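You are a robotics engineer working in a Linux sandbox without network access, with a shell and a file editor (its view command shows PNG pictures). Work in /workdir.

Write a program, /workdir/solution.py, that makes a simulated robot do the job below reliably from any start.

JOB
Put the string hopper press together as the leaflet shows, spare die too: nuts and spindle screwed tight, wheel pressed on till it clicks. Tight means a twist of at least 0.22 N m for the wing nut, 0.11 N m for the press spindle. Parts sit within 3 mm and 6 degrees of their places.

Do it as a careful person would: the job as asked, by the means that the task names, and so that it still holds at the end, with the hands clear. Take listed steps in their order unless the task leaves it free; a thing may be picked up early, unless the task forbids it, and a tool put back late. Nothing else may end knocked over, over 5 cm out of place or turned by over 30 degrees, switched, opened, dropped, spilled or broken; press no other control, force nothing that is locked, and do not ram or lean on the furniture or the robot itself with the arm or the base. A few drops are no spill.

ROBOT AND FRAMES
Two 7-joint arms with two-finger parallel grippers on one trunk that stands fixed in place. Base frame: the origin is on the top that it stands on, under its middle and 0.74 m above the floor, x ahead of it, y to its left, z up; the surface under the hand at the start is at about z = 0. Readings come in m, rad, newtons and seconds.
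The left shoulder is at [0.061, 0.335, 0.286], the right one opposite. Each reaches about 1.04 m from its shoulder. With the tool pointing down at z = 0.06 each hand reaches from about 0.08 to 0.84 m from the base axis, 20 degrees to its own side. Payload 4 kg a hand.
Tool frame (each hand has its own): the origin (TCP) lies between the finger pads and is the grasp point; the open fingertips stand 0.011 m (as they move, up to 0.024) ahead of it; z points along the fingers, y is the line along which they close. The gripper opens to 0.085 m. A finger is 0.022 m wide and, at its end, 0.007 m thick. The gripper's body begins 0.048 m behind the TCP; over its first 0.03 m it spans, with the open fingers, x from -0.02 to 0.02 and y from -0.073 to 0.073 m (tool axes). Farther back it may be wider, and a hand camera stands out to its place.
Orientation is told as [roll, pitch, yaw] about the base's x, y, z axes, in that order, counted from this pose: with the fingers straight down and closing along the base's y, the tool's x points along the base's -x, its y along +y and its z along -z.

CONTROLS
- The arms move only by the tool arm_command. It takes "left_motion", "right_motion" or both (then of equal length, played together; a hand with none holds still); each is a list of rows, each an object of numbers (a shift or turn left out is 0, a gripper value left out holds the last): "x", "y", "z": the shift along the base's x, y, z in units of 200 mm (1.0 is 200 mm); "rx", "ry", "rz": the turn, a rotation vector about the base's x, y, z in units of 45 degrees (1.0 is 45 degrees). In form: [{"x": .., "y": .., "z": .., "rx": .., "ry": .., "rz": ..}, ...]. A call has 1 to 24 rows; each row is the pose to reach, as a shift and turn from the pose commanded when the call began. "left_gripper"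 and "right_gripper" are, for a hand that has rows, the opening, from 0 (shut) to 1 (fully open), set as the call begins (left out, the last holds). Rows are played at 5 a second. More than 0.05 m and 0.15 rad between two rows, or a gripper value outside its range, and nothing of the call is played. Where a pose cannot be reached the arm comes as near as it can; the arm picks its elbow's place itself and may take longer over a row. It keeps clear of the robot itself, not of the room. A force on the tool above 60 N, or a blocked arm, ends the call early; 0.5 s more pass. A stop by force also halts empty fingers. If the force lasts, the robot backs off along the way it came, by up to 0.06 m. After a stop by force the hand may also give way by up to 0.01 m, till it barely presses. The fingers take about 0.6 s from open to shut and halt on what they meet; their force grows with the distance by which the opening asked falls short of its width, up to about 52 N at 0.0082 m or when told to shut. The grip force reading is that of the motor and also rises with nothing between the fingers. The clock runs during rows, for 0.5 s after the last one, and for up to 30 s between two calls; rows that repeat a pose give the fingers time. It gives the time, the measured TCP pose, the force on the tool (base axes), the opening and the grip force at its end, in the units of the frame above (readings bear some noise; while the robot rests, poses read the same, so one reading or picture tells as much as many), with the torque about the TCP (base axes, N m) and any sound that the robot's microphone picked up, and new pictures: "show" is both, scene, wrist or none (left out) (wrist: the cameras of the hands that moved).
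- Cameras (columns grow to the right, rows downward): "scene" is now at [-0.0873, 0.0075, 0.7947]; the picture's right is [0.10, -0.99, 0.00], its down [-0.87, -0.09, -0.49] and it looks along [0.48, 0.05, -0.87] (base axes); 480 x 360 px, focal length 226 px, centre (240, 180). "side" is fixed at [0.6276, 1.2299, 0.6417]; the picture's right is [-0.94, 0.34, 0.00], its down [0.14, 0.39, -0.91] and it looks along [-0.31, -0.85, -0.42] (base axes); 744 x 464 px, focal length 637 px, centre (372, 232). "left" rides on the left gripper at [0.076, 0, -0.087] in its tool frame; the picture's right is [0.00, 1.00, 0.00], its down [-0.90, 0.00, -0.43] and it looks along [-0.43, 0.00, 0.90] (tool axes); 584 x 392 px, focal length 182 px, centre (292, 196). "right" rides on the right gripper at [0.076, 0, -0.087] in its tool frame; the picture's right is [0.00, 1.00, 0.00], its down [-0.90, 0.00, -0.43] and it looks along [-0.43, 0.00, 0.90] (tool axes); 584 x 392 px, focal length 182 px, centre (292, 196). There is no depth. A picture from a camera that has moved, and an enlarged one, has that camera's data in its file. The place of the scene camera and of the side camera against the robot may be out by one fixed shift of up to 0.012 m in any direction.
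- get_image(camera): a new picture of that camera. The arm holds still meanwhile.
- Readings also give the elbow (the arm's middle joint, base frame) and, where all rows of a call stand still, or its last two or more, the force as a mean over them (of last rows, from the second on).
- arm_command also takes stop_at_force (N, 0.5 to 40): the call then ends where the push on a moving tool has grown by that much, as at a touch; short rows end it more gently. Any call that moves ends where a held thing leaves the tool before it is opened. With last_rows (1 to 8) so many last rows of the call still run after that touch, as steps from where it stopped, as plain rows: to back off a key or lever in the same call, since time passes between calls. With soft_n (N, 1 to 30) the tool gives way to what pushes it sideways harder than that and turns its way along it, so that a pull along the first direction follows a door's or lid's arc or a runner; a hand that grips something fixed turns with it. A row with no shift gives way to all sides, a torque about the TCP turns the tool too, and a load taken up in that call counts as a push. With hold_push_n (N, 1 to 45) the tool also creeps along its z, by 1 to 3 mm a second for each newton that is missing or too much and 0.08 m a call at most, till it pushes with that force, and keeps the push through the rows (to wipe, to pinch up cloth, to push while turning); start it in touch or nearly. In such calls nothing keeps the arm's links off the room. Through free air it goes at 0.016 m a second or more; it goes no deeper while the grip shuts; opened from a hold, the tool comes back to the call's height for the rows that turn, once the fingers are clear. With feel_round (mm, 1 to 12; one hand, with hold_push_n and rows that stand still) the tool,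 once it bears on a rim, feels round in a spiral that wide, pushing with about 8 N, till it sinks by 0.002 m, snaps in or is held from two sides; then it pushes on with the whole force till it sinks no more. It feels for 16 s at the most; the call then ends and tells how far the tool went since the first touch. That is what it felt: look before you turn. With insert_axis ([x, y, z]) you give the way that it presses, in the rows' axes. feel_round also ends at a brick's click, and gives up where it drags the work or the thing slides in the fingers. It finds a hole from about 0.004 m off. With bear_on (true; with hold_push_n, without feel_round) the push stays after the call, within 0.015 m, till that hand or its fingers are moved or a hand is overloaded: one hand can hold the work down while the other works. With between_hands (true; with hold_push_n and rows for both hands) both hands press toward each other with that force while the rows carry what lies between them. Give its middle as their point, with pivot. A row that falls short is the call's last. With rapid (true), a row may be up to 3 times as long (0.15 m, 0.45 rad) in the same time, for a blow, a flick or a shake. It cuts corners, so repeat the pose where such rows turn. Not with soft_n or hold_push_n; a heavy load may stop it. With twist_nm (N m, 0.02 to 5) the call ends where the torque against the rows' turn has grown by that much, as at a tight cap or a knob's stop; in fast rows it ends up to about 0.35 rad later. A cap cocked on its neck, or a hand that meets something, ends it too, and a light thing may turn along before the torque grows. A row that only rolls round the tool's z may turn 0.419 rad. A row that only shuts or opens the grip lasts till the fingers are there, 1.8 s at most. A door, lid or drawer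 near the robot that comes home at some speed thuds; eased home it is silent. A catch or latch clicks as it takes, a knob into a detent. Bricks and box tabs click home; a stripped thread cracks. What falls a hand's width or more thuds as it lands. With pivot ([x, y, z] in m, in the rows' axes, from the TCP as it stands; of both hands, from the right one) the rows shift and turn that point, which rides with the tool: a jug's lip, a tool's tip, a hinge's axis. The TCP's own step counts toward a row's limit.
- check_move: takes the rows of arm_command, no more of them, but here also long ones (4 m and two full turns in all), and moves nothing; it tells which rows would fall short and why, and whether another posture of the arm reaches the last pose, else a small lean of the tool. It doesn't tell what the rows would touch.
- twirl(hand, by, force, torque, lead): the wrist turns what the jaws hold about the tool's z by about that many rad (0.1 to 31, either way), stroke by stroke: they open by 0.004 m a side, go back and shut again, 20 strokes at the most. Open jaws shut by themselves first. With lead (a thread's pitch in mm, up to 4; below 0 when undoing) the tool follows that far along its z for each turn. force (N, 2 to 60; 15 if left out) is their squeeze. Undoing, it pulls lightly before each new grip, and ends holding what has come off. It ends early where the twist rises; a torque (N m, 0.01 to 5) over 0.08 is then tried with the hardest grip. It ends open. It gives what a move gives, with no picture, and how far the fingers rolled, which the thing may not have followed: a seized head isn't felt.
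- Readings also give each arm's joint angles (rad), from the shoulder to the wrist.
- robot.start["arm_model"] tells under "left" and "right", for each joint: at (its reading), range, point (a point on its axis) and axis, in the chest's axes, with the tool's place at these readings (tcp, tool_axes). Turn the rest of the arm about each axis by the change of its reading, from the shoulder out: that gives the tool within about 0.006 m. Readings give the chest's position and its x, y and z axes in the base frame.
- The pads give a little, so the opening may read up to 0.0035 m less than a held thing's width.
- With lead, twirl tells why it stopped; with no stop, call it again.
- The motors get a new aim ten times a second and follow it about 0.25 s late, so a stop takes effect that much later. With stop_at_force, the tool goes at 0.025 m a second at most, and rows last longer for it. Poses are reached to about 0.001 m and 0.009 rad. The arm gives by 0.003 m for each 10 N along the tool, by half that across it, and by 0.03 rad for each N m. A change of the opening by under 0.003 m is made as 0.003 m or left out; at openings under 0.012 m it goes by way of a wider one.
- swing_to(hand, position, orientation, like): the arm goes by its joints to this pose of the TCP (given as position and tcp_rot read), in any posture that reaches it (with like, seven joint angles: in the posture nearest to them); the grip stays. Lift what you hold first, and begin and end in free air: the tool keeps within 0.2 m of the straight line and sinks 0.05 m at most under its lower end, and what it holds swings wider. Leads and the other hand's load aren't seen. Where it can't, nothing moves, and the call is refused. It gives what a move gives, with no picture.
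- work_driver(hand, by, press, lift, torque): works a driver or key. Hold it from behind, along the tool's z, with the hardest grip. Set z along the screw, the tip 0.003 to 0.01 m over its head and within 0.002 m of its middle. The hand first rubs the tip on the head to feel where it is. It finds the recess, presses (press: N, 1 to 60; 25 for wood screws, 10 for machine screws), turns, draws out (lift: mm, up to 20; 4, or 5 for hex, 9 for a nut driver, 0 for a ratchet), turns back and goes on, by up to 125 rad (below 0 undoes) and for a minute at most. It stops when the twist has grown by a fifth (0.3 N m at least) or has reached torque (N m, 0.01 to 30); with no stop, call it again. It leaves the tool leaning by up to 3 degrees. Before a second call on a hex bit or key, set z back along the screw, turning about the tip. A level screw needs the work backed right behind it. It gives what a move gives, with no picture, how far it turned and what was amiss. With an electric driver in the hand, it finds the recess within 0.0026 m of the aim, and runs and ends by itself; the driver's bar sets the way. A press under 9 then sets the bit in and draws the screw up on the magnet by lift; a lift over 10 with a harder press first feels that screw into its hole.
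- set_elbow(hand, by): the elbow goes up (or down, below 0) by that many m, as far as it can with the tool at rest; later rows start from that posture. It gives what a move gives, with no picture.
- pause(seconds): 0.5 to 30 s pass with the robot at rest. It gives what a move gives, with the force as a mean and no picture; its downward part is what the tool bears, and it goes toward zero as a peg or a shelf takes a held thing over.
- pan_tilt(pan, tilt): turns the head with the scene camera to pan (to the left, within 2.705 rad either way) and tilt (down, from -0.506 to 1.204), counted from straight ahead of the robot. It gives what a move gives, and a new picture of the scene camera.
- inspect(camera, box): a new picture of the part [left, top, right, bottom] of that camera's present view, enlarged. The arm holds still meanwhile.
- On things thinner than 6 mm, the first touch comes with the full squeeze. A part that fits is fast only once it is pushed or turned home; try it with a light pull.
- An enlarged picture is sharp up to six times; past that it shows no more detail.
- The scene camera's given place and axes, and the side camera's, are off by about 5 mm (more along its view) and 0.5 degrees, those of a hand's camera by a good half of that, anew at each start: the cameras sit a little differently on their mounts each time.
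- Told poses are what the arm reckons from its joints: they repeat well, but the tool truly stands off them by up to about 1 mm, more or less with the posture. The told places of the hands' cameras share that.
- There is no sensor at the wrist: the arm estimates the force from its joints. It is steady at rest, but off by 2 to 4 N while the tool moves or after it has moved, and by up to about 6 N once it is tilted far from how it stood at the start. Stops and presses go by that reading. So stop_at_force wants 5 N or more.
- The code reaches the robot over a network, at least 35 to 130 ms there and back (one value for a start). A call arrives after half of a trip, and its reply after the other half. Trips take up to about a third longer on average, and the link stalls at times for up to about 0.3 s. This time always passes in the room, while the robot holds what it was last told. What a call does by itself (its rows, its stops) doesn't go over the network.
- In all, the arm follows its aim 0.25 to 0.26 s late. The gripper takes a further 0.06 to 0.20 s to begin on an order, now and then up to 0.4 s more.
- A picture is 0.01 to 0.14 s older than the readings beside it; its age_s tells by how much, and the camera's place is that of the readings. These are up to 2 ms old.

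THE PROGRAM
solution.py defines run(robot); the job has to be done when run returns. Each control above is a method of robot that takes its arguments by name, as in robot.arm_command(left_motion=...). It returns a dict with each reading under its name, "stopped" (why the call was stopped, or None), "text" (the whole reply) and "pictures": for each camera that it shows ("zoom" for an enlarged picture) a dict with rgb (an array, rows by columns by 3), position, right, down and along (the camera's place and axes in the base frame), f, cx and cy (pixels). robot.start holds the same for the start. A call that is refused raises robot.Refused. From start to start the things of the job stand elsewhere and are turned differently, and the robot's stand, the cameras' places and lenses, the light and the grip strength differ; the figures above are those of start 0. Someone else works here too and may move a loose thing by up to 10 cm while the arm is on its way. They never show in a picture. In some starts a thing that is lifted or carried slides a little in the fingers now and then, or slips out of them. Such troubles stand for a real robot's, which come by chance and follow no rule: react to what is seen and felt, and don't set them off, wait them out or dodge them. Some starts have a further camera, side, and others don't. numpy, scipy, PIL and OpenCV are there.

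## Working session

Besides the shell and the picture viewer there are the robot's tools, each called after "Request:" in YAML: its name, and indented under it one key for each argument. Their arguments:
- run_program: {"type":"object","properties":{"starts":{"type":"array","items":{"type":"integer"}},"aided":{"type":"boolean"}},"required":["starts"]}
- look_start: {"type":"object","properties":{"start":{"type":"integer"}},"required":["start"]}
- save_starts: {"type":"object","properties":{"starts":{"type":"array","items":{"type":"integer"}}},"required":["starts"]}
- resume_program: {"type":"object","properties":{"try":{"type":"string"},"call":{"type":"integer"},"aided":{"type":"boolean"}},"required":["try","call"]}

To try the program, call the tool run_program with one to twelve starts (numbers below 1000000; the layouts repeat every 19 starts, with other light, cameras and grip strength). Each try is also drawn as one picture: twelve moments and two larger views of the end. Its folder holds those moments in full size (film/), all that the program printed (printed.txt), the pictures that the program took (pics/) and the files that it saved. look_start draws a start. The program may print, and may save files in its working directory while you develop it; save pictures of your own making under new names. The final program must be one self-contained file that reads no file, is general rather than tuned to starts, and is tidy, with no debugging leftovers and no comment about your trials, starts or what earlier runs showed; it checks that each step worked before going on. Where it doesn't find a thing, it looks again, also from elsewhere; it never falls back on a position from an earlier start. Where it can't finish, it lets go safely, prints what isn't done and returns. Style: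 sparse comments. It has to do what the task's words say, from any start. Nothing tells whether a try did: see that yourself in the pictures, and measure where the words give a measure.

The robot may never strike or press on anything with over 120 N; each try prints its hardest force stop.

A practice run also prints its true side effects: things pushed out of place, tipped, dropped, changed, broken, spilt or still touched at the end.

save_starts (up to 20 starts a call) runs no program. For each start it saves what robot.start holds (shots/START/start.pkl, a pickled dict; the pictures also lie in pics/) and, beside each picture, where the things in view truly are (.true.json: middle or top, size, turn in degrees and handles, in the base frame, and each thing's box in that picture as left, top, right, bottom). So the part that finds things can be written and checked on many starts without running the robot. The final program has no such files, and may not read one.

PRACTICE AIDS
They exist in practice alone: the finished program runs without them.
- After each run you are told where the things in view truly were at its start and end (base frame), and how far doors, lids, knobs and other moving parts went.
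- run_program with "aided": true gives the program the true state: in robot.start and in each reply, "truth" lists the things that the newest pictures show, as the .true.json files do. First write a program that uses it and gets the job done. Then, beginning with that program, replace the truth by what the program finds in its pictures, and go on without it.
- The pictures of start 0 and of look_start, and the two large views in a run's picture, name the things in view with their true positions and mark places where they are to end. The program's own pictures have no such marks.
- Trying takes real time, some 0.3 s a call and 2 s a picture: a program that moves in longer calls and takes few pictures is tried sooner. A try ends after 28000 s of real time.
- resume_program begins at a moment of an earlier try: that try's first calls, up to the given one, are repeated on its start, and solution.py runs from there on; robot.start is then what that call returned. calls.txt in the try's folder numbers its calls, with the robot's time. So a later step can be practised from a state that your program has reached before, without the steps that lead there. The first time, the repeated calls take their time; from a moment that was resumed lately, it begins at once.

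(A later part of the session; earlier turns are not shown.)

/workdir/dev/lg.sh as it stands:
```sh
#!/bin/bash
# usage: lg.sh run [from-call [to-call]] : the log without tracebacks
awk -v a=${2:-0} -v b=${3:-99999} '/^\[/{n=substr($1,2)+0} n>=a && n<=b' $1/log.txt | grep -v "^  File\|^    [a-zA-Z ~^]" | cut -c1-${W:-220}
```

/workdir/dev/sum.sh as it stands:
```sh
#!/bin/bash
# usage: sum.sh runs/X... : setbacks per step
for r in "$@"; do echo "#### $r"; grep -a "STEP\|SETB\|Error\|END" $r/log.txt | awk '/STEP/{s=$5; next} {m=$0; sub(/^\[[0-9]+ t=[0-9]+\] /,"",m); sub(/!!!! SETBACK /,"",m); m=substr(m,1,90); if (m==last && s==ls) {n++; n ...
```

Request:
run_program:
  starts: [66,74,75,76,77,78,79,80,81,82,83,84]

```text
start 66: the program ran to its end; ended at 1256 s after 650 calls; force stops 0; side effects: none; picture: runs/042_start66/film.png
truly, at the start (base frame, m): press stand middle [0.324, 0.016, 0.101], turned -95.0 degrees; steel catch dish middle [0.484, 0.438, 0.018], turned -93.0 degrees; short spacer middle [0.092, 0.215, 0.02], turned 81.0 degrees; long spacer middle [0.167, 0.402, 0.05], turned -150.0 degrees; short spacer middle [0.25, 0.454, 0.03], turned 12.0 degrees; long spacer middle [0.211, 0.178, 0.05], turned 163.0 degrees; barrel bracket middle [0.423, -0.268, 0.028], turned -90.0 degrees; brass noodle die middle [0.16, 0.303, 0.019], turned -136.0 degrees; copper star die middle [0.29, 0.356, 0.019], turned -90.0 degrees; brass barrel middle [0.376, 0.302, 0.041], turned -90.0 degrees; wooden piston middle [0.335, 0.193, 0.036], turned 8.0 degrees; top bridge middle [0.333, -0.269, 0.03], turned -90.0 degrees; wing nut middle [0.148, -0.335, 0.019], turned -156.0 degrees; wing nut middle [0.092, -0.112, 0.009], turned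 53.0 degrees; press spindle middle [0.151, 0.09, 0.025], turned 112.0 degrees; black hand wheel middle [0.251, -0.224, 0.019], turned 71.0 degrees
truly, at the end (base frame, m): press stand middle [0.324, 0.016, 0.101], turned -95.0 degrees; steel catch dish middle [0.355, 0.015, 0.038], turned -168.0 degrees; short spacer middle [0.347, -0.066, 0.048], turned -13.0 degrees; long spacer middle [0.348, -0.066, 0.12], turned -170.0 degrees; short spacer middle [0.36, 0.093, 0.048], turned -88.0 degrees; long spacer middle [0.361, 0.093, 0.12], turned 133.0 degrees; barrel bracket middle [0.353, 0.014, 0.074], turned -95.0 degrees; brass noodle die middle [0.353, 0.015, 0.077], turned -134.0 degrees; copper star die middle [0.279, 0.08, 0.037], turned -140.0 degrees; brass barrel middle [0.353, 0.014, 0.103], turned -135.0 degrees; wooden piston middle [0.353, 0.014, 0.124], turned -23.0 degrees; top bridge middle [0.354, 0.014, 0.168], turned -95.0 degrees; wing nut middle [0.347, -0.066, 0.187], turned -103.0 degrees; wing nut middle [0.36, 0.093, 0.187], turned 84.0 degrees; press spindle middle [0.354, 0.014, 0.184], turned -44.0 degrees; black hand wheel middle [0.354, 0.014, 0.213], turned 103.0 degrees

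start 74: the program ran to its end; ended at 1311 s after 646 calls; force stops 0; side effects: none; picture: runs/042_start74/film.png
truly, at the start (base frame, m): press stand middle [0.358, 0.065, 0.101], turned -180.0 degrees; steel catch dish middle [0.51, 0.431, 0.02], turned 117.0 degrees; short spacer middle [0.311, 0.493, 0.03], turned 90.0 degrees; long spacer middle [0.146, 0.203, 0.04], turned -135.0 degrees; short spacer middle [0.215, 0.399, 0.03], turned 82.0 degrees; long spacer middle [0.286, 0.212, 0.05], turned -2.0 degrees; barrel bracket middle [0.475, -0.225, 0.028], turned -90.0 degrees; brass noodle die middle [0.231, 0.478, 0.019], turned -162.0 degrees; copper star die middle [0.352, 0.348, 0.019], turned 47.0 degrees; brass barrel middle [0.375, 0.493, 0.041], turned -33.0 degrees; wooden piston middle [0.397, 0.225, 0.036], turned -5.0 degrees; top bridge middle [0.385, -0.225, 0.03], turned -90.0 degrees; wing nut middle [0.161, -0.255, 0.009], turned -6.0 degrees; wing nut middle [0.166, -0.132, 0.009], turned -148.0 degrees; press spindle middle [0.238, -0.061, 0.025], turned -10.0 degrees; black hand wheel middle [0.26, -0.235, 0.019], turned 135.0 degrees
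truly, at the end (base frame, m): press stand middle [0.358, 0.065, 0.101], turned -180.0 degrees; steel catch dish middle [0.357, 0.035, 0.038], turned 65.0 degrees; short spacer middle [0.278, 0.035, 0.048], turned 16.0 degrees; long spacer middle [0.278, 0.036, 0.12], turned -143.0 degrees; short spacer middle [0.437, 0.036, 0.048], turned -26.0 degrees; long spacer middle [0.438, 0.035, 0.12], turned -5.0 degrees; barrel bracket middle [0.359, 0.036, 0.074], turned 0.0 degrees; brass noodle die middle [0.359, 0.035, 0.077], turned -162.0 degrees; copper star die middle [0.418, 0.115, 0.037], turned 56.0 degrees; brass barrel middle [0.358, 0.035, 0.103], turned -129.0 degrees; wooden piston middle [0.358, 0.036, 0.124], turned -129.0 degrees; top bridge middle [0.358, 0.036, 0.168], turned 0.0 degrees; wing nut middle [0.278, 0.035, 0.187], turned 158.0 degrees; wing nut middle [0.438, 0.035, 0.187], turned -22.0 degrees; press spindle middle [0.358, 0.036, 0.184], turned -10.0 degrees; black hand wheel middle [0.358, 0.036, 0.213], turned 167.0 degrees

start 75: the program ran to its end; ended at 1331 s after 668 calls; force stops 0; side effects: none; picture: runs/042_start75/film.png
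truly, at the start (base frame, m): press stand middle [0.282, -0.046, 0.101], turned 173.0 degrees; steel catch dish middle [0.415, 0.375, 0.02], turned 11.0 degrees; short spacer middle [0.167, 0.113, 0.03], turned 158.0 degrees; long spacer middle [0.117, 0.225, 0.04], turned -45.0 degrees; short spacer middle [0.254, 0.231, 0.03], turned -92.0 degrees; long spacer middle [0.124, -0.01, 0.04], turned -97.0 degrees; barrel bracket middle [0.425, -0.275, 0.028], turned -90.0 degrees; brass noodle die middle [0.162, 0.357, 0.019], turned 118.0 degrees; copper star die middle [0.285, 0.328, 0.019], turned 27.0 degrees; brass barrel middle [0.446, 0.274, 0.041], turned -5.0 degrees; wooden piston middle [0.402, 0.178, 0.036], turned 167.0 degrees; top bridge middle [0.335, -0.275, 0.03], turned -90.0 degrees; wing nut middle [0.147, -0.287, 0.019], turned -107.0 degrees; wing nut middle [0.189, -0.204, 0.019], turned -27.0 degrees; press spindle middle [0.125, -0.192, 0.015], turned -35.0 degrees; black hand wheel middle [0.27, -0.225, 0.019], turned -16.0 degrees
truly, at the end (base frame, m): press stand middle [0.281, -0.046, 0.101], turned 173.0 degrees; steel catch dish middle [0.279, -0.076, 0.038], turned 96.0 degrees; short spacer middle [0.357, -0.086, 0.048], turned 123.0 degrees; long spacer middle [0.198, -0.066, 0.12], turned -33.0 degrees; short spacer middle [0.198, -0.067, 0.048], turned -61.0 degrees; long spacer middle [0.357, -0.085, 0.12], turned -79.0 degrees; barrel bracket middle [0.278, -0.076, 0.074], turned -7.0 degrees; brass noodle die middle [0.278, -0.076, 0.077], turned 107.0 degrees; copper star die middle [0.346, -0.004, 0.037], turned -30.0 degrees; brass barrel middle [0.278, -0.076, 0.103], turned -2.0 degrees; wooden piston middle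 [0.278, -0.076, 0.124], turned 101.0 degrees; top bridge middle [0.277, -0.076, 0.168], turned -7.0 degrees; wing nut middle [0.198, -0.066, 0.187], turned 30.0 degrees; wing nut middle [0.357, -0.085, 0.187], turned -106.0 degrees; press spindle middle [0.277, -0.076, 0.184], turned 48.0 degrees; black hand wheel middle [0.277, -0.076, 0.213], turned -10.0 degrees

start 76: the program ran to its end; ended at 1519 s after 761 calls; force stops 0; side effects: none; picture: runs/042_start76/film.png
truly, at the start (base frame, m): press stand middle [0.31, 0.015, 0.101], turned -90.0 degrees; steel catch dish middle [0.464, 0.447, 0.02], turned -99.0 degrees; short spacer middle [0.098, 0.084, 0.01], turned 82.0 degrees; long spacer middle [0.18, 0.269, 0.05], turned 3.0 degrees; short spacer middle [0.235, 0.442, 0.03], turned -13.0 degrees; long spacer middle [0.088, -0.067, 0.01], turned -91.0 degrees; barrel bracket middle [0.425, -0.275, 0.028], turned -90.0 degrees; brass noodle die middle [0.169, 0.406, 0.019], turned 12.0 degrees; copper star die middle [0.307, 0.408, 0.019], turned -132.0 degrees; brass barrel middle [0.56, 0.32, 0.025], turned -92.0 degrees; wooden piston middle [0.331, 0.22, 0.036], turned 171.0 degrees; top bridge middle [0.335, -0.275, 0.03], turned -90.0 degrees; wing nut middle [0.215, -0.369, 0.019], turned -102.0 degrees; wing nut middle [0.233, -0.131, 0.019], turned -81.0 degrees; press spindle middle [0.167, 0.012, 0.025], turned 22.0 degrees; black hand wheel middle [0.122, -0.213, 0.015], turned 163.0 degrees
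truly, at the end (base frame, m): press stand middle [0.31, 0.015, 0.101], turned -90.0 degrees; steel catch dish middle [0.34, 0.016, 0.038], turned -156.0 degrees; short spacer middle [0.341, -0.065, 0.048], turned 34.0 degrees; long spacer middle [0.341, 0.095, 0.12], turned -14.0 degrees; short spacer middle [0.34, 0.096, 0.048], turned -90.0 degrees; long spacer middle [0.34, -0.065, 0.12], turned -93.0 degrees; barrel bracket middle [0.34, 0.015, 0.074], turned -90.0 degrees; brass noodle die middle [0.34, 0.016, 0.077], turned 16.0 degrees; copper star die middle [0.261, 0.076, 0.037], turned 172.0 degrees; brass barrel middle [0.341, 0.016, 0.103], turned -110.0 degrees; wooden piston middle [0.34, 0.016, 0.124], turned 136.0 degrees; top bridge middle [0.341, 0.016, 0.168], turned -90.0 degrees; wing nut middle [0.34, -0.065, 0.187], turned -12.0 degrees; wing nut middle [0.34, 0.095, 0.187], turned -57.0 degrees; press spindle middle [0.341, 0.016, 0.184], turned -25.0 degrees; black hand wheel middle [0.341, 0.016, 0.213], turned -167.0 degrees

start 77: the program ran to its end; ended at 1267 s after 621 calls; force stops 0; side effects: none; picture: runs/042_start77/film.png
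truly, at the start (base frame, m): press stand middle [0.36, -0.035, 0.101], turned -90.0 degrees; steel catch dish middle [0.495, 0.349, 0.02], turned 100.0 degrees; short spacer middle [0.175, 0.154, 0.02], turned -145.0 degrees; long spacer middle [0.174, 0.361, 0.04], turned -146.0 degrees; short spacer middle [0.251, 0.349, 0.03], turned -160.0 degrees; long spacer middle [0.204, -0.023, 0.05], turned -154.0 degrees; barrel bracket middle [0.475, -0.325, 0.028], turned -90.0 degrees; brass noodle die middle [0.162, 0.292, 0.009], turned -87.0 degrees; copper star die middle [0.338, 0.368, 0.019], turned 146.0 degrees; brass barrel middle [0.428, 0.236, 0.041], turned 112.0 degrees; wooden piston middle [0.4, 0.161, 0.036], turned 89.0 degrees; top bridge middle [0.385, -0.325, 0.03], turned -90.0 degrees; wing nut middle [0.148, -0.223, 0.009], turned -19.0 degrees; wing nut middle [0.167, -0.169, 0.009], turned 60.0 degrees; press spindle middle [0.312, -0.422, 0.025], turned -23.0 degrees; black hand wheel middle [0.241, -0.34, 0.019], turned -52.0 degrees
truly, at the end (base frame, m): press stand middle [0.36, -0.035, 0.101], turned -90.0 degrees; steel catch dish middle [0.391, -0.033, 0.038], turned 39.0 degrees; short spacer middle [0.391, -0.114, 0.048], turned 146.0 degrees; long spacer middle [0.39, -0.115, 0.12], turned -171.0 degrees; short spacer middle [0.391, 0.046, 0.048], turned 106.0 degrees; long spacer middle [0.39, 0.046, 0.12], turned -179.0 degrees; barrel bracket middle [0.39, -0.034, 0.074], turned -90.0 degrees; brass noodle die middle [0.39, -0.035, 0.077], turned -108.0 degrees; copper star die middle [0.31, 0.025, 0.037], turned 95.0 degrees; brass barrel middle [0.39, -0.035, 0.103], turned 81.0 degrees; wooden piston middle [0.39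, -0.034, 0.124], turned 45.0 degrees; top bridge middle [0.391, -0.034, 0.168], turned -90.0 degrees; wing nut middle [0.39, 0.045, 0.187], turned -57.0 degrees; wing nut middle [0.39, -0.115, 0.187], turned 59.0 degrees; press spindle middle [0.391, -0.034, 0.184], turned 87.0 degrees; black hand wheel middle [0.391, -0.034, 0.213], turned 13.0 degrees

start 78: the program ran to its end; ended at 1170 s after 603 calls; force stops 0; side effects: none; picture: runs/042_start78/film.png
truly, at the start (base frame, m): press stand middle [0.36, -0.035, 0.101], turned -90.0 degrees; steel catch dish middle [0.533, 0.375, 0.02], turned 56.0 degrees; short spacer middle [0.269, 0.329, 0.03], turned 72.0 degrees; long spacer middle [0.223, 0.328, 0.05], turned -178.0 degrees; short spacer middle [0.233, -0.029, 0.03], turned 53.0 degrees; long spacer middle [0.216, 0.286, 0.05], turned 62.0 degrees; barrel bracket middle [0.475, -0.325, 0.028], turned -90.0 degrees; brass noodle die middle [0.147, 0.097, 0.009], turned -171.0 degrees; copper star die middle [0.355, 0.326, 0.019], turned 69.0 degrees; brass barrel middle [0.485, 0.239, 0.041], turned -64.0 degrees; wooden piston middle [0.395, 0.137, 0.036], turned -117.0 degrees; top bridge middle [0.385, -0.325, 0.03], turned -90.0 degrees; wing nut middle [0.235, -0.259, 0.019], turned -23.0 degrees; wing nut middle [0.321, -0.39, 0.019], turned 31.0 degrees; press spindle middle [0.304, -0.286, 0.025], turned 5.0 degrees; black hand wheel middle [0.182, -0.148, 0.017], turned 71.0 degrees
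truly, at the end (base frame, m): press stand middle [0.36, -0.035, 0.101], turned -90.0 degrees; steel catch dish middle [0.39, -0.034, 0.038], turned -16.0 degrees; short spacer middle [0.39, 0.046, 0.048], turned -15.0 degrees; long spacer middle [0.389, -0.115, 0.12], turned 100.0 degrees; short spacer middle [0.389, -0.115, 0.048], turned 28.0 degrees; long spacer middle [0.389, 0.045, 0.12], turned 21.0 degrees; barrel bracket middle [0.389, -0.035, 0.074], turned -90.0 degrees; brass noodle die middle [0.389, -0.034, 0.077], turned 138.0 degrees; copper star die middle [0.31, 0.024, 0.037], turned 16.0 degrees; brass barrel middle [0.389, -0.034, 0.103], turned -84.0 degrees; wooden piston middle [0.389, -0.034, 0.124], turned -157.0 degrees; top bridge middle [0.39, -0.034, 0.168], turned -90.0 degrees; wing nut middle [0.389, -0.115, 0.187], turned -10.0 degrees; wing nut middle [0.39, 0.045, 0.187], turned 38.0 degrees; press spindle middle [0.39, -0.034, 0.184], turned -164.0 degrees; black hand wheel middle [0.39, -0.034, 0.213], turned 127.0 degrees

start 79: the program ran to its end; ended at 1322 s after 643 calls; force stops 0; side effects: none; picture: runs/042_start79/film.png
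truly, at the start (base frame, m): press stand middle [0.395, 0.032, 0.101], turned 103.0 degrees; steel catch dish middle [0.448, 0.471, 0.02], turned 103.0 degrees; short spacer middle [0.291, 0.198, 0.03], turned 167.0 degrees; long spacer middle [0.195, 0.156, 0.05], turned -121.0 degrees; short spacer middle [0.245, 0.145, 0.03], turned 73.0 degrees; long spacer middle [0.149, 0.088, 0.01], turned 91.0 degrees; barrel bracket middle [0.475, -0.225, 0.028], turned -90.0 degrees; brass noodle die middle [0.16, 0.381, 0.009], turned -40.0 degrees; copper star die middle [0.367, 0.358, 0.019], turned -147.0 degrees; brass barrel middle [0.492, 0.308, 0.041], turned 101.0 degrees; wooden piston middle [0.387, 0.235, 0.036], turned -78.0 degrees; top bridge middle [0.385, -0.225, 0.03], turned -90.0 degrees; wing nut middle [0.184, 0.004, 0.009], turned 49.0 degrees; wing nut middle [0.224, -0.298, 0.019], turned -1.0 degrees; press spindle middle [0.168, -0.225, 0.015], turned 90.0 degrees; black hand wheel middle [0.316, -0.282, 0.019], turned -132.0 degrees
truly, at the end (base frame, m): press stand middle [0.395, 0.032, 0.101], turned 103.0 degrees; steel catch dish middle [0.366, 0.027, 0.038], turned 77.0 degrees; short spacer middle [0.383, -0.052, 0.048], turned -172.0 degrees; long spacer middle [0.383, -0.052, 0.12], turned -170.0 degrees; short spacer middle [0.348, 0.103, 0.048], turned 42.0 degrees; long spacer middle [0.348, 0.103, 0.12], turned 105.0 degrees; barrel bracket middle [0.365, 0.025, 0.074], turned -78.0 degrees; brass noodle die middle [0.365, 0.025, 0.077], turned -8.0 degrees; copper star die middle [0.457, -0.015, 0.037], turned -129.0 degrees; brass barrel middle [0.365, 0.025, 0.103], turned 68.0 degrees; wooden piston middle [0.364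, 0.025, 0.124], turned -111.0 degrees; top bridge middle [0.365, 0.025, 0.168], turned -78.0 degrees; wing nut middle [0.348, 0.104, 0.187], turned 97.0 degrees; wing nut middle [0.383, -0.053, 0.187], turned -57.0 degrees; press spindle middle [0.365, 0.025, 0.184], turned -87.0 degrees; black hand wheel middle [0.365, 0.025, 0.213], turned -50.0 degrees

start 80: the program ran to its end; ended at 1258 s after 630 calls; force stops 0; side effects: none; picture: runs/042_start80/film.png
truly, at the start (base frame, m): press stand middle [0.389, 0.047, 0.101], turned 75.0 degrees; steel catch dish middle [0.516, 0.469, 0.02], turned 176.0 degrees; short spacer middle [0.289, 0.36, 0.03], turned 40.0 degrees; long spacer middle [0.227, 0.347, 0.05], turned 54.0 degrees; short spacer middle [0.226, 0.184, 0.03], turned -69.0 degrees; long spacer middle [0.161, 0.387, 0.04], turned -134.0 degrees; barrel bracket middle [0.475, -0.225, 0.028], turned -90.0 degrees; brass noodle die middle [0.234, 0.432, 0.019], turned -15.0 degrees; copper star die middle [0.366, 0.427, 0.019], turned 89.0 degrees; brass barrel middle [0.465, 0.325, 0.041], turned -90.0 degrees; wooden piston middle [0.386, 0.253, 0.036], turned -116.0 degrees; top bridge middle [0.385, -0.225, 0.03], turned -90.0 degrees; wing nut middle [0.193, 0.125, 0.019], turned -166.0 degrees; wing nut middle [0.201, -0.171, 0.019], turned 95.0 degrees; press spindle middle [0.24, -0.005, 0.025], turned 62.0 degrees; black hand wheel middle [0.231, -0.296, 0.019], turned 116.0 degrees
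truly, at the end (base frame, m): press stand middle [0.389, 0.047, 0.101], turned 74.0 degrees; steel catch dish middle [0.36, 0.056, 0.038], turned 115.0 degrees; short spacer middle [0.381, 0.132, 0.048], turned 80.0 degrees; long spacer middle [0.339, -0.022, 0.12], turned 74.0 degrees; short spacer middle [0.339, -0.021, 0.048], turned -51.0 degrees; long spacer middle [0.382, 0.133, 0.12], turned -85.0 degrees; barrel bracket middle [0.36, 0.055, 0.074], turned -106.0 degrees; brass noodle die middle [0.36, 0.055, 0.077], turned -4.0 degrees; copper star die middle [0.421, -0.023, 0.037], turned 93.0 degrees; brass barrel middle [0.361, 0.055, 0.103], turned -130.0 degrees; wooden piston middle [0.361, 0.055, 0.124], turned -136.0 degrees; top bridge middle [0.361, 0.056, 0.168], turned -105.0 degrees; wing nut middle [0.339, -0.022, 0.187], turned 115.0 degrees; wing nut middle [0.382, 0.133, 0.187], turned 66.0 degrees; press spindle middle [0.361, 0.056, 0.184], turned 172.0 degrees; black hand wheel middle [0.361, 0.056, 0.213], turned 152.0 degrees

start 81: the program ran to its end; ended at 1376 s after 685 calls; force stops 0; side effects: none; picture: runs/042_start81/film.png
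truly, at the start (base frame, m): press stand middle [0.322, 0.027, 0.101], turned 94.0 degrees; steel catch dish middle [0.411, 0.518, 0.017], turned 31.0 degrees; short spacer middle [0.097, 0.451, 0.01], turned -83.0 degrees; long spacer middle [0.177, 0.19, 0.05], turned 45.0 degrees; short spacer middle [0.117, 0.252, 0.02], turned -130.0 degrees; long spacer middle [0.162, 0.009, 0.05], turned 148.0 degrees; barrel bracket middle [0.425, -0.225, 0.028], turned -90.0 degrees; brass noodle die middle [0.157, 0.392, 0.019], turned -15.0 degrees; copper star die middle [0.419, 0.331, 0.019], turned -173.0 degrees; brass barrel middle [0.332, 0.315, 0.041], turned -79.0 degrees; wooden piston middle [0.401, 0.222, 0.036], turned -157.0 degrees; top bridge middle [0.335, -0.225, 0.03], turned -90.0 degrees; wing nut middle [0.197, 0.072, 0.019], turned 94.0 degrees; wing nut middle [0.112, 0.081, 0.009], turned 19.0 degrees; press spindle middle [0.095, -0.139, 0.015], turned 24.0 degrees; black hand wheel middle [0.192, -0.241, 0.019], turned -62.0 degrees
truly, at the end (base frame, m): press stand middle [0.322, 0.027, 0.101], turned 94.0 degrees; steel catch dish middle [0.291, 0.025, 0.038], turned -20.0 degrees; short spacer middle [0.286, 0.105, 0.048], turned 93.0 degrees; long spacer middle [0.286, 0.106, 0.12], turned 3.0 degrees; short spacer middle [0.298, -0.055, 0.048], turned 44.0 degrees; long spacer middle [0.298, -0.054, 0.12], turned 146.0 degrees; barrel bracket middle [0.292, 0.025, 0.074], turned -86.0 degrees; brass noodle die middle [0.291, 0.025, 0.077], turned -30.0 degrees; copper star die middle [0.375, -0.03, 0.037], turned 155.0 degrees; brass barrel middle [0.291, 0.026, 0.103], turned -104.0 degrees; wooden piston middle [0.291, 0.025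, 0.124], turned 144.0 degrees; top bridge middle [0.291, 0.025, 0.168], turned -86.0 degrees; wing nut middle [0.298, -0.054, 0.187], turned 167.0 degrees; wing nut middle [0.286, 0.105, 0.187], turned -44.0 degrees; press spindle middle [0.291, 0.025, 0.184], turned 50.0 degrees; black hand wheel middle [0.291, 0.025, 0.213], turned -24.0 degrees

start 82: the program ran to its end; ended at 1209 s after 624 calls; force stops 0; side effects: none; picture: runs/042_start82/film.png
truly, at the start (base frame, m): press stand middle [0.356, 0.071, 0.101], turned -90.0 degrees; steel catch dish middle [0.504, 0.516, 0.019], turned -106.0 degrees; short spacer middle [0.268, 0.336, 0.03], turned -132.0 degrees; long spacer middle [0.267, 0.249, 0.05], turned 148.0 degrees; short spacer middle [0.2, 0.135, 0.03], turned -29.0 degrees; long spacer middle [0.314, 0.402, 0.05], turned 170.0 degrees; barrel bracket middle [0.47, -0.219, 0.028], turned -90.0 degrees; brass noodle die middle [0.218, 0.453, 0.019], turned 85.0 degrees; copper star die middle [0.328, 0.52, 0.016], turned 64.0 degrees; brass barrel middle [0.511, 0.329, 0.041], turned 143.0 degrees; wooden piston middle [0.4, 0.237, 0.036], turned -76.0 degrees; top bridge middle [0.38, -0.219, 0.03], turned -90.0 degrees; wing nut middle [0.207, 0.06, 0.019], turned 110.0 degrees; wing nut middle [0.255, -0.119, 0.019], turned -56.0 degrees; press spindle middle [0.149, 0.046, 0.015], turned 94.0 degrees; black hand wheel middle [0.234, -0.275, 0.019], turned 116.0 degrees
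truly, at the end (base frame, m): press stand middle [0.357, 0.071, 0.101], turned -90.0 degrees; steel catch dish middle [0.386, 0.07, 0.038], turned -157.0 degrees; short spacer middle [0.386, -0.009, 0.048], turned 90.0 degrees; long spacer middle [0.386, 0.151, 0.12], turned 113.0 degrees; short spacer middle [0.386, 0.151, 0.048], turned -56.0 degrees; long spacer middle [0.386, -0.009, 0.12], turned 86.0 degrees; barrel bracket middle [0.387, 0.07, 0.074], turned -90.0 degrees; brass noodle die middle [0.388, 0.07, 0.077], turned -71.0 degrees; copper star die middle [0.306, 0.131, 0.037], turned -70.0 degrees; brass barrel middle [0.387, 0.07, 0.103], turned 103.0 degrees; wooden piston middle [0.387, 0.069, 0.124], turned -121.0 degrees; top bridge middle [0.387, 0.07, 0.168], turned -90.0 degrees; wing nut middle [0.386, -0.009, 0.187], turned -42.0 degrees; wing nut middle [0.387, 0.151, 0.187], turned -55.0 degrees; press spindle middle [0.387, 0.07, 0.184], turned 63.0 degrees; black hand wheel middle [0.387, 0.07, 0.213], turned 157.0 degrees

start 83: the program ran to its end; ended at 1273 s after 626 calls; force stops 0; side effects: none; picture: runs/042_start83/film.png
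truly, at the start (base frame, m): press stand middle [0.371, 0.045, 0.101], turned 19.0 degrees; steel catch dish middle [0.361, 0.504, 0.02], turned 77.0 degrees; short spacer middle [0.197, 0.116, 0.03], turned -72.0 degrees; long spacer middle [0.174, 0.397, 0.04], turned 5.0 degrees; short spacer middle [0.196, 0.057, 0.03], turned 16.0 degrees; long spacer middle [0.288, 0.214, 0.05], turned -166.0 degrees; barrel bracket middle [0.475, -0.225, 0.028], turned -90.0 degrees; brass noodle die middle [0.18, 0.234, 0.016], turned 107.0 degrees; copper star die middle [0.35, 0.381, 0.019], turned 8.0 degrees; brass barrel middle [0.488, 0.412, 0.041], turned -115.0 degrees; wooden piston middle [0.379, 0.256, 0.036], turned 30.0 degrees; top bridge middle [0.385, -0.225, 0.03], turned -90.0 degrees; wing nut middle [0.182, -0.103, 0.009], turned 7.0 degrees; wing nut middle [0.267, -0.238, 0.019], turned -147.0 degrees; press spindle middle [0.306, -0.3, 0.025], turned 29.0 degrees; black hand wheel middle [0.151, -0.186, 0.009], turned 58.0 degrees
truly, at the end (base frame, m): press stand middle [0.371, 0.045, 0.101], turned 19.0 degrees; steel catch dish middle [0.361, 0.074, 0.038], turned 10.0 degrees; short spacer middle [0.285, 0.047, 0.048], turned -36.0 degrees; long spacer middle [0.437, 0.099, 0.12], turned 41.0 degrees; short spacer middle [0.436, 0.1, 0.048], turned -24.0 degrees; long spacer middle [0.285, 0.046, 0.12], turned 126.0 degrees; barrel bracket middle [0.361, 0.074, 0.074], turned 19.0 degrees; brass noodle die middle [0.361, 0.074, 0.077], turned 40.0 degrees; copper star die middle [0.33, -0.022, 0.037], turned -12.0 degrees; brass barrel middle [0.361, 0.074, 0.103], turned -91.0 degrees; wooden piston middle [0.361, 0.075, 0.124], turned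 -11.0 degrees; top bridge middle [0.362, 0.073, 0.168], turned 19.0 degrees; wing nut middle [0.436, 0.1, 0.187], turned 146.0 degrees; wing nut middle [0.285, 0.047, 0.187], turned -80.0 degrees; press spindle middle [0.362, 0.073, 0.184], turned -157.0 degrees; black hand wheel middle [0.362, 0.073, 0.213], turned 116.0 degrees

start 84: the program ran to its end; ended at 1237 s after 607 calls; force stops 0; side effects: none; picture: runs/042_start84/film.png
truly, at the start (base frame, m): press stand middle [0.374, 0.121, 0.101], turned -1.0 degrees; steel catch dish middle [0.517, 0.546, 0.02], turned -152.0 degrees; short spacer middle [0.241, 0.387, 0.03], turned 40.0 degrees; long spacer middle [0.172, 0.339, 0.04], turned -162.0 degrees; short spacer middle [0.292, 0.389, 0.03], turned 13.0 degrees; long spacer middle [0.175, 0.282, 0.04], turned -144.0 degrees; barrel bracket middle [0.475, -0.175, 0.028], turned -90.0 degrees; brass noodle die middle [0.204, 0.469, 0.019], turned -153.0 degrees; copper star die middle [0.334, 0.529, 0.019], turned 119.0 degrees; brass barrel middle [0.366, 0.397, 0.041], turned -129.0 degrees; wooden piston middle [0.396, 0.298, 0.036], turned -84.0 degrees; top bridge middle [0.385, -0.175, 0.03], turned -90.0 degrees; wing nut middle [0.229, -0.04, 0.019], turned 83.0 degrees; wing nut middle [0.155, -0.176, 0.009], turned 12.0 degrees; press spindle middle [0.218, 0.063, 0.025], turned -128.0 degrees; black hand wheel middle [0.27, -0.165, 0.019], turned -13.0 degrees
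truly, at the end (base frame, m): press stand middle [0.375, 0.121, 0.101], turned -1.0 degrees; steel catch dish middle [0.376, 0.151, 0.038], turned 132.0 degrees; short spacer middle [0.296, 0.152, 0.048], turned -4.0 degrees; long spacer middle [0.455, 0.149, 0.12], turned 155.0 degrees; short spacer middle [0.455, 0.15, 0.048], turned -23.0 degrees; long spacer middle [0.296, 0.152, 0.12], turned -161.0 degrees; barrel bracket middle [0.375, 0.15, 0.074], turned -1.0 degrees; brass noodle die middle [0.376, 0.15, 0.077], turned -152.0 degrees; copper star die middle [0.314, 0.072, 0.037], turned 52.0 degrees; brass barrel middle [0.376, 0.15, 0.103], turned -135.0 degrees; wooden piston middle [0.376, 0.15, 0.124], turned -86.0 degrees; top bridge middle [0.376, 0.151, 0.168], turned -1.0 degrees; wing nut middle [0.295, 0.152, 0.187], turned 173.0 degrees; wing nut middle [0.455, 0.149, 0.187], turned 91.0 degrees; press spindle middle [0.376, 0.151, 0.184], turned -160.0 degrees; black hand wheel middle [0.376, 0.151, 0.213], turned 12.0 degrees
```

```bash
cd /workdir; dev/sum.sh runs/042_* | grep -v "END\|swing_to was refused"; cat runs/042_*/printed.txt | head; for r in runs/042_*; do echo -n "$(basename $r) "; grep -a TWIST $r/log.txt | awk '$NF>0.3{printf "%s ", $NF}'; grep -a -o "heard:[^|]*" $r/log.txt | sort | uniq -c | tr '\n' ' ' | cut -c1-150; echo; done
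```

```text
#### runs/042_start66
  [540 step 13 the press spindle is not where it was seen
  [558 step 13 the press spindle is not in the hand
  [602 step 13 the fingers missed the press spindle's collar
#### runs/042_start74
  [200 step 7 the piston is not where it was seen
     x2
     x2
  [446 step 12 the wing nut needs another grip as it now lies
  [559 step 13 the press spindle is not where it was seen
#### runs/042_start75
  [97 step 2 the short spacer slipped out of the fingers
#### runs/042_start76
  [113 step 3 the short spacer is not where it was seen
     x2
  [143 step 3 the short spacer was not caught by the fingers
     x3
  [192 step 3 the short spacer is not where it was seen
  [198 step 3 the short spacer was not found
  [366 step 9 the long spacer is not where it was seen
#### runs/042_start77
  [536 step 13 the press spindle is not where it was seen
#### runs/042_start78
#### runs/042_start79
  [409 step 12 the wing nut needs another grip as it now lies
  [554 step 13 the press spindle lies otherwise than it seemed from afar
  [560 step 13 something is in the right hand's way
#### runs/042_start80
  [542 step 13 the press spindle is not where it was seen
#### runs/042_start81
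  [161 step 5 the noodle die lies otherwise than it seemed from afar
  [168 step 5 the noodle die is not where it was seen
  [231 step 7 the piston slipped out of the fingers
  [487 step 12 no clear way for the right arm
     x2
#### runs/042_start82
  [550 step 13 the press spindle needs another grip as it now lies
#### runs/042_start83
  [421 step 12 the wing nut needs another grip as it now lies
  [540 step 13 the press spindle is not where it was seen
#### runs/042_start84
  [523 step 13 the press spindle is not where it was seen
042_start66 0.91 0.64       1 heard: snap 

042_start74 0.31 0.58 0.78       1 heard: snap 

042_start75 0.48 0.73 0.75       1 heard: snap 

042_start76 0.73 0.64       1 heard: snap 

042_start77 0.94 0.84       1 heard: snap 

042_start78 0.90 0.85       1 heard: snap 

042_start79 0.74 0.73       1 heard: snap 

042_start80 0.53 0.75       1 heard: snap 

042_start81 0.76 0.76       1 heard: snap 

042_start82 0.91 0.97       1 heard: snap 

042_start83 0.73 0.32 0.75       1 heard: snap 

042_start84 0.71 0.68       1 heard: snap 
```

```bash
cd /workdir; W=200 dev/lg.sh runs/042_start66 540 606 | grep -av "gripper': 1.0\|STEP" | cut -c1-185 | grep -av "swing [lr]  " | head -70
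```

```text
[540 t=898] sight_loose press spindle [540] score 0.04 n 365 d [ 4.6 -0.1 -0.2] r [-0.  -0.   1.1] at [155.9  90.3  24.6] tilt 90.0
[540 t=898] !!!! SETBACK the press spindle is not where it was seen
[545 t=906] update press spindle [543, 545] score 0.08 n 170 d [-3.6  0.2  0.1] r [-0.  -0.  -0.2] at [147.7  90.6  24.9] tilt 90.0
[545 t=906] find_parts ['press spindle'] [543, 545] cpu 1 
  found      press spindle 0.49 [27.6 68.7 11.7] tilt 75
[545 t=906] plan press spindle cpu 0.8 from [27.6 68.7 11.7] to mat [296.7 360.1  10. ] right 7.12 w 8 z [1.0, 0.0, -0.0] at [-19.5   0.   20. ]
[546 t=909]     arm_c r [0 0 0 0 0 0] {'right_gripper': 0.311} -> [ 259.7 -666.4  358.5] F [2.9 0.5 3.2] T [ -3.  42. -17.] o 26.4 ff 0.1 j7 -0.726  
[552 t=923] sight_loose press spindle [552] score 0.32 n 348 d [-0.7  0.3  1.5] r [-1.6 -0.2  0.8] at [26.9 69.  13.2] tilt 73.8
[553 t=928]     arm_c r [  0.   -8.1 -37.6  -1.5  -0.4   0.7] {'stop_at_force': 9} -> [25.  91.8 48.1] F [3.8 0.2 2.9] T [  0.  40. -12.] o 26.4 ff 0.0 j7 -0.489  
[554 t=928] sight_loose press spindle [554] score 0.37 n 293 d [-0.9  0.9  0.8] r [ 0.6  0.1 -0. ] at [26.  69.9 14. ] tilt 74.5
[555 t=929]     arm_c r [ -0.7  -5.2 -18.6   0.6   0.2   0.3] {'stop_at_force': 9} -> [24.5 86.8 29.9] F [0.9 0.1 3.7] T [  9.  10. -13.] o 26.4 ff 0.0 j7 -0.503  
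[556 t=930]     arm_c r [0 0 0 0 0 0] {'right_gripper': 0.0} -> [24.4 87.  29.8] F [ 1.  -0.2  3.7] T [ 13.   9. -14.] o 9.7 ff 41.9 j7 -0.503  
[557 t=932]     arm_c r [ 0.  0. 60.  0.  0.  0.]  -> [23.9 86.5 88.6] F [ 1.7 -0.9  2.3] T [ 29.   5. -10.] o 9.1 ff 42.3 j7 -0.473  
[558 t=932] sight_held press spindle [558] score 0.14 n 112 d [3.4 0.2 4.4] r [-0.   2.3  0.1] at [25.5 71.6 67.6] tilt 76.8
[558 t=932] sight_held press spindle [558] score 0.16 n 117 d [4.2 0.8 4.1] r [-0.8  4.1 -0.8] at [26.  72.5 67.7] tilt 78.6
[558 t=932] !!!! SETBACK the press spindle is not in the hand
[559 t=933]     arm_c r [0.  0.  0.5 0.  0.  0. ] {'stop_at_force': 15} -> [23.9 86.5 89.3] F [ 1.9 -1.1  2.4] T [35. 13. -8.] o 9.1 ff 41.7 j7 -0.473  
[559 t=933] SETDOWN right
[562 t=944]     arm_c r [ -0.   -0.  -70.5   0.    0.    0. ] {'stop_at_force': 7} -> [299.  347.3  63.9] F [1.8 0.8 4.9] T [-45.  29. -18.] o 9.1 ff 41.9 j7 -2.627 STOP stopped in row 
[563 t=946]     arm_c r [0 0 0 0 0 0] {'right_gripper': 0.236} -> [299.5 348.7  63.7] F [3.1 1.9 5.2] T [-32.  15. -19.] o 20.3 ff 0.7 j7 -2.628  
[564 t=950]     arm_c r [-0.2 -0.2 60.   0.   0.   0. ] {'stop_at_force': 12} -> [299.1 347.7 122.9] F [ 2.6 -0.2  1.5] T [  1.  33. -24.] o 20.3 ff 0.0 j7 -2.62  
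[572 t=962] update press spindle [570, 572] score 0.13 n 181 d [ 1.   4.5 -1.8] r [-7.3 89.9  5.4] at [297.9 363.9  42.2] tilt 80.8
[572 t=962] find_parts ['press spindle'] [570, 572] cpu 1 
  found      press spindle 0.40 [308.9 334.6  23.3] tilt 76
[572 t=962] plan press spindle cpu 0.6 from [308.9 334.6  23.3] to top bridge [355.4  13.4 161.5] left 2.82 w 30 z [0.34, 0.0, -0.94] at [-5.4  0.  58.8]
[573 t=964]     arm_c l [0 0 0 0 0 0] {'left_gripper': 0.562} -> [323.  454.1 296.7] F [ 1.3 -1.6  0.6] T [33.  8. -2.] o 48.5 ff 0.1 j7 1.887  
[575 t=968] sight_loose press spindle [575] score 0.49 n 379 d [-1.1 -1.3  0.2] r [-0.2 -0.1 -3.8] at [307.7 333.3  23.6] tilt 75.8
[576 t=970]     arm_c l [ 14.3 -30.5 -22.7  -0.3   0.8  -3.4] {'stop_at_force': 9} -> [293.3 372.   46.4] F [-1.7  2.   1.1] T [ 6.  0. 18.] o 48.5 ff 0.1 j7 2.512  
[577 t=970] sight_loose press spindle [577] score 0.51 n 381 d [-0.3 -0.3 -0.1] r [ 0.   0.  -0.3] at [307.4 333.   23.5] tilt 75.8
[578 t=972]     arm_c l [  6.  -15.7 -11.1  -0.5   0.2  -0.6] {'stop_at_force': 9} -> [299.9 356.4  35.4] F [-0.4  3.3  1.2] T [-18.  22.  -3.] o 48.5 ff 0.0 j7 2.499  
[579 t=972]     arm_c l [-0.6 -0.1 -0.1  0.1 -0.2 -0. ]  -> [299.4 356.9  35.5] F [-0.2  1.6  0.3] T [-6.  5. -6.] o 48.5 ff 0.2 j7 2.498  
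[580 t=974]     arm_c l [0 0 0 0 0 0] {'left_gripper': 0.0} -> [299.5 356.8  35.7] F [0.3 1.3 0.6] T [ -9.   8. -10.] o 29.6 ff 41.6 j7 2.498  
[581 t=975]     arm_c l [ 0.  0. 60.  0.  0.  0.]  -> [298.8 356.1  95.6] F [-0.6  2.2 -2. ] T [-18.   3.  -8.] o 29.6 ff 41.9 j7 2.447  
[582 t=975] sight_held press spindle [582] score 0.56 n 329 d [ 0.1 -0.9  0. ] r [-0.  -0.1  0. ] at [307.6 332.6  83.4] tilt 75.5
[583 t=977] !!!! SETBACK swing_to was refused: it found no way there; nothing moved
[584 t=977] REFUSED swing_to swing_to was refused: it found no way there; nothing moved
[587 t=981] sight_stand press stand [587] score 0.61 n 306 d [-0.4  0.1 -0.3] r [ 0.  0. -0.] at [325.2  15.9 103.7] tilt 0.0
[588 t=982]     arm_c l [-0.1 -0.3  0.4 -0.  -0.2 -0.1]  -> [350.5  15.3 274.8] F [ 1.4  0.7 -1.8] T [ 3. 26.  0.] o 29.6 ff 41.8 j7 2.52  
[589 t=984]     arm_c l [ -0.6  -0.4 -27.4   0.1   0.   -0.1] {'stop_at_force': 9} -> [349.9  13.9 247.4] F [ 0.  -0.3 -0.8] T [15.  3.  2.] o 29.6 ff 41.9 j7 2.548  
[590 t=984] sight_held press spindle [590] score 0.49 n 285 d [-1.   1.2  0.2] r [ 1.  -0.3 -0.4] at [356.6  13.4 220.2] tilt 1.2
[590 t=984] sight_held press spindle [590] score 0.49 n 284 d [-1.1  1.2  0.3] r [ 1.  -0.3 -0.7] at [356.6  13.4 220.1] tilt 1.2
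[590 t=984] line_up top bridge [590] score 0.37 n 524 d [-0.7  1.4 -0.2] r [0. 0. 0.] at [354.6  14.8 167.8] tilt 0.0
[591 t=985]     arm_c l [-1.8  0.8 -0.3  1.2  0.3  0.3]  -> [347.1  14.8 247.1] F [ 0.8 -1.8 -1.4] T [46. 13.  6.] o 29.6 ff 42.4 j7 2.529  
[592 t=986]     arm_c l [ 1.  -0.1  0.  -0.2  0.3 -0.1]  -> [348.7  14.6 247.4] F [ 1.3 -1.9 -1.7] T [32. 11. 16.] o 29.6 ff 41.7 j7 2.543  
[593 t=987]     arm_c l [ -0.   -0.  -27.8   0.    0.    0. ] {'stop_at_force': 10} -> [348.2  14.7 219.7] F [-2.6  0.3  1.2] T [15. -7. 14.] o 29.6 ff 41.9 j7 2.564  
[594 t=988]     arm_c l [0 0 0 0 0 0] {'left_gripper': 0.478} -> [348.3  14.7 219.7] F [ 0.4 -1.   0.4] T [30. -2.  8.] o 40.9 ff 0.1 j7 2.564  
[595 t=991]     arm_c l [-19.7   1.9  56.6   0.    0.    0. ] {'stop_at_force': 12} -> [328.9  16.6 276.1] F [ 0.5 -1.1 -0.5] T [22. 12.  5.] o 40.9 ff 0.1 j7 2.428  
[596 t=991] upright press spindle score 0.60 n 330 d [-0.4  0.3 -0.5] foot 150.9 yaw 170 tilt 0.3
[597 t=992]     arm_c l [0 0 0 0 0 0] {'left_gripper': 0.529} -> [329.1  16.7 276. ] F [ 0.3 -1.1 -0.6] T [22.  8.  3.] o 44.8 ff 0.1 j7 2.428  
[599 t=994] upright press spindle score 0.56 n 312 d [-0.6 -0.  -0.5] foot 150.8 yaw 170 tilt 0.0
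[600 t=997]     arm_c l [ -1.1   0.5 -61.4   0.2   0.    0. ] {'stop_at_force': 9} -> [353.5  14.8 224. ] F [ 1.1 -0.9  0.5] T [20. 17. 19.] o 44.8 ff 0.0 j7 2.517  
[601 t=998]     arm_c l [ 0.5 -0.  -0.4 -0.3 -0.1  0. ]  -> [354.4  15.2 224.1] F [ 0.8 -1.1 -0.6] T [27. 18. 20.] o 44.8 ff 0.1 j7 2.522  
[602 t=1015]     twirl l  {'by': 25, 'force': 30, 'torque': 0.25, 'lead': 1.25} -> [328.3  10.  214.3] F [ 0.2 -0.3 -0.1] T [15. 25.  9.] o 0.0 ff 33.1 j7 -0.258 STOP the grip shut on n
[602 t=1015] !!!! SETBACK the fingers missed the press spindle's collar
[603 t=1016]     arm_c l [0 0 0 0 0 0] {'left_gripper': 0.529} -> [328.3  10.2 214.9] F [ 0.9 -0.3 -0.5] T [11. 17.  0.] o 45.6 ff 0.0 j7 -0.258  
[605 t=1018] upright press spindle score 0.57 n 314 d [ 0.6  0.  -0.4] foot 150.4 yaw 170 tilt 0.0
[606 t=1021]     arm_c l [  0.4   0.1 -61.7  -0.1  -0.1   0.1] {'stop_at_force': 9} -> [354.6  14.6 222.9] F [ 1.3 -1.6  0.8] T [44. 19. 27.] o 45.6 ff 0.1 j7 -0.258  
```

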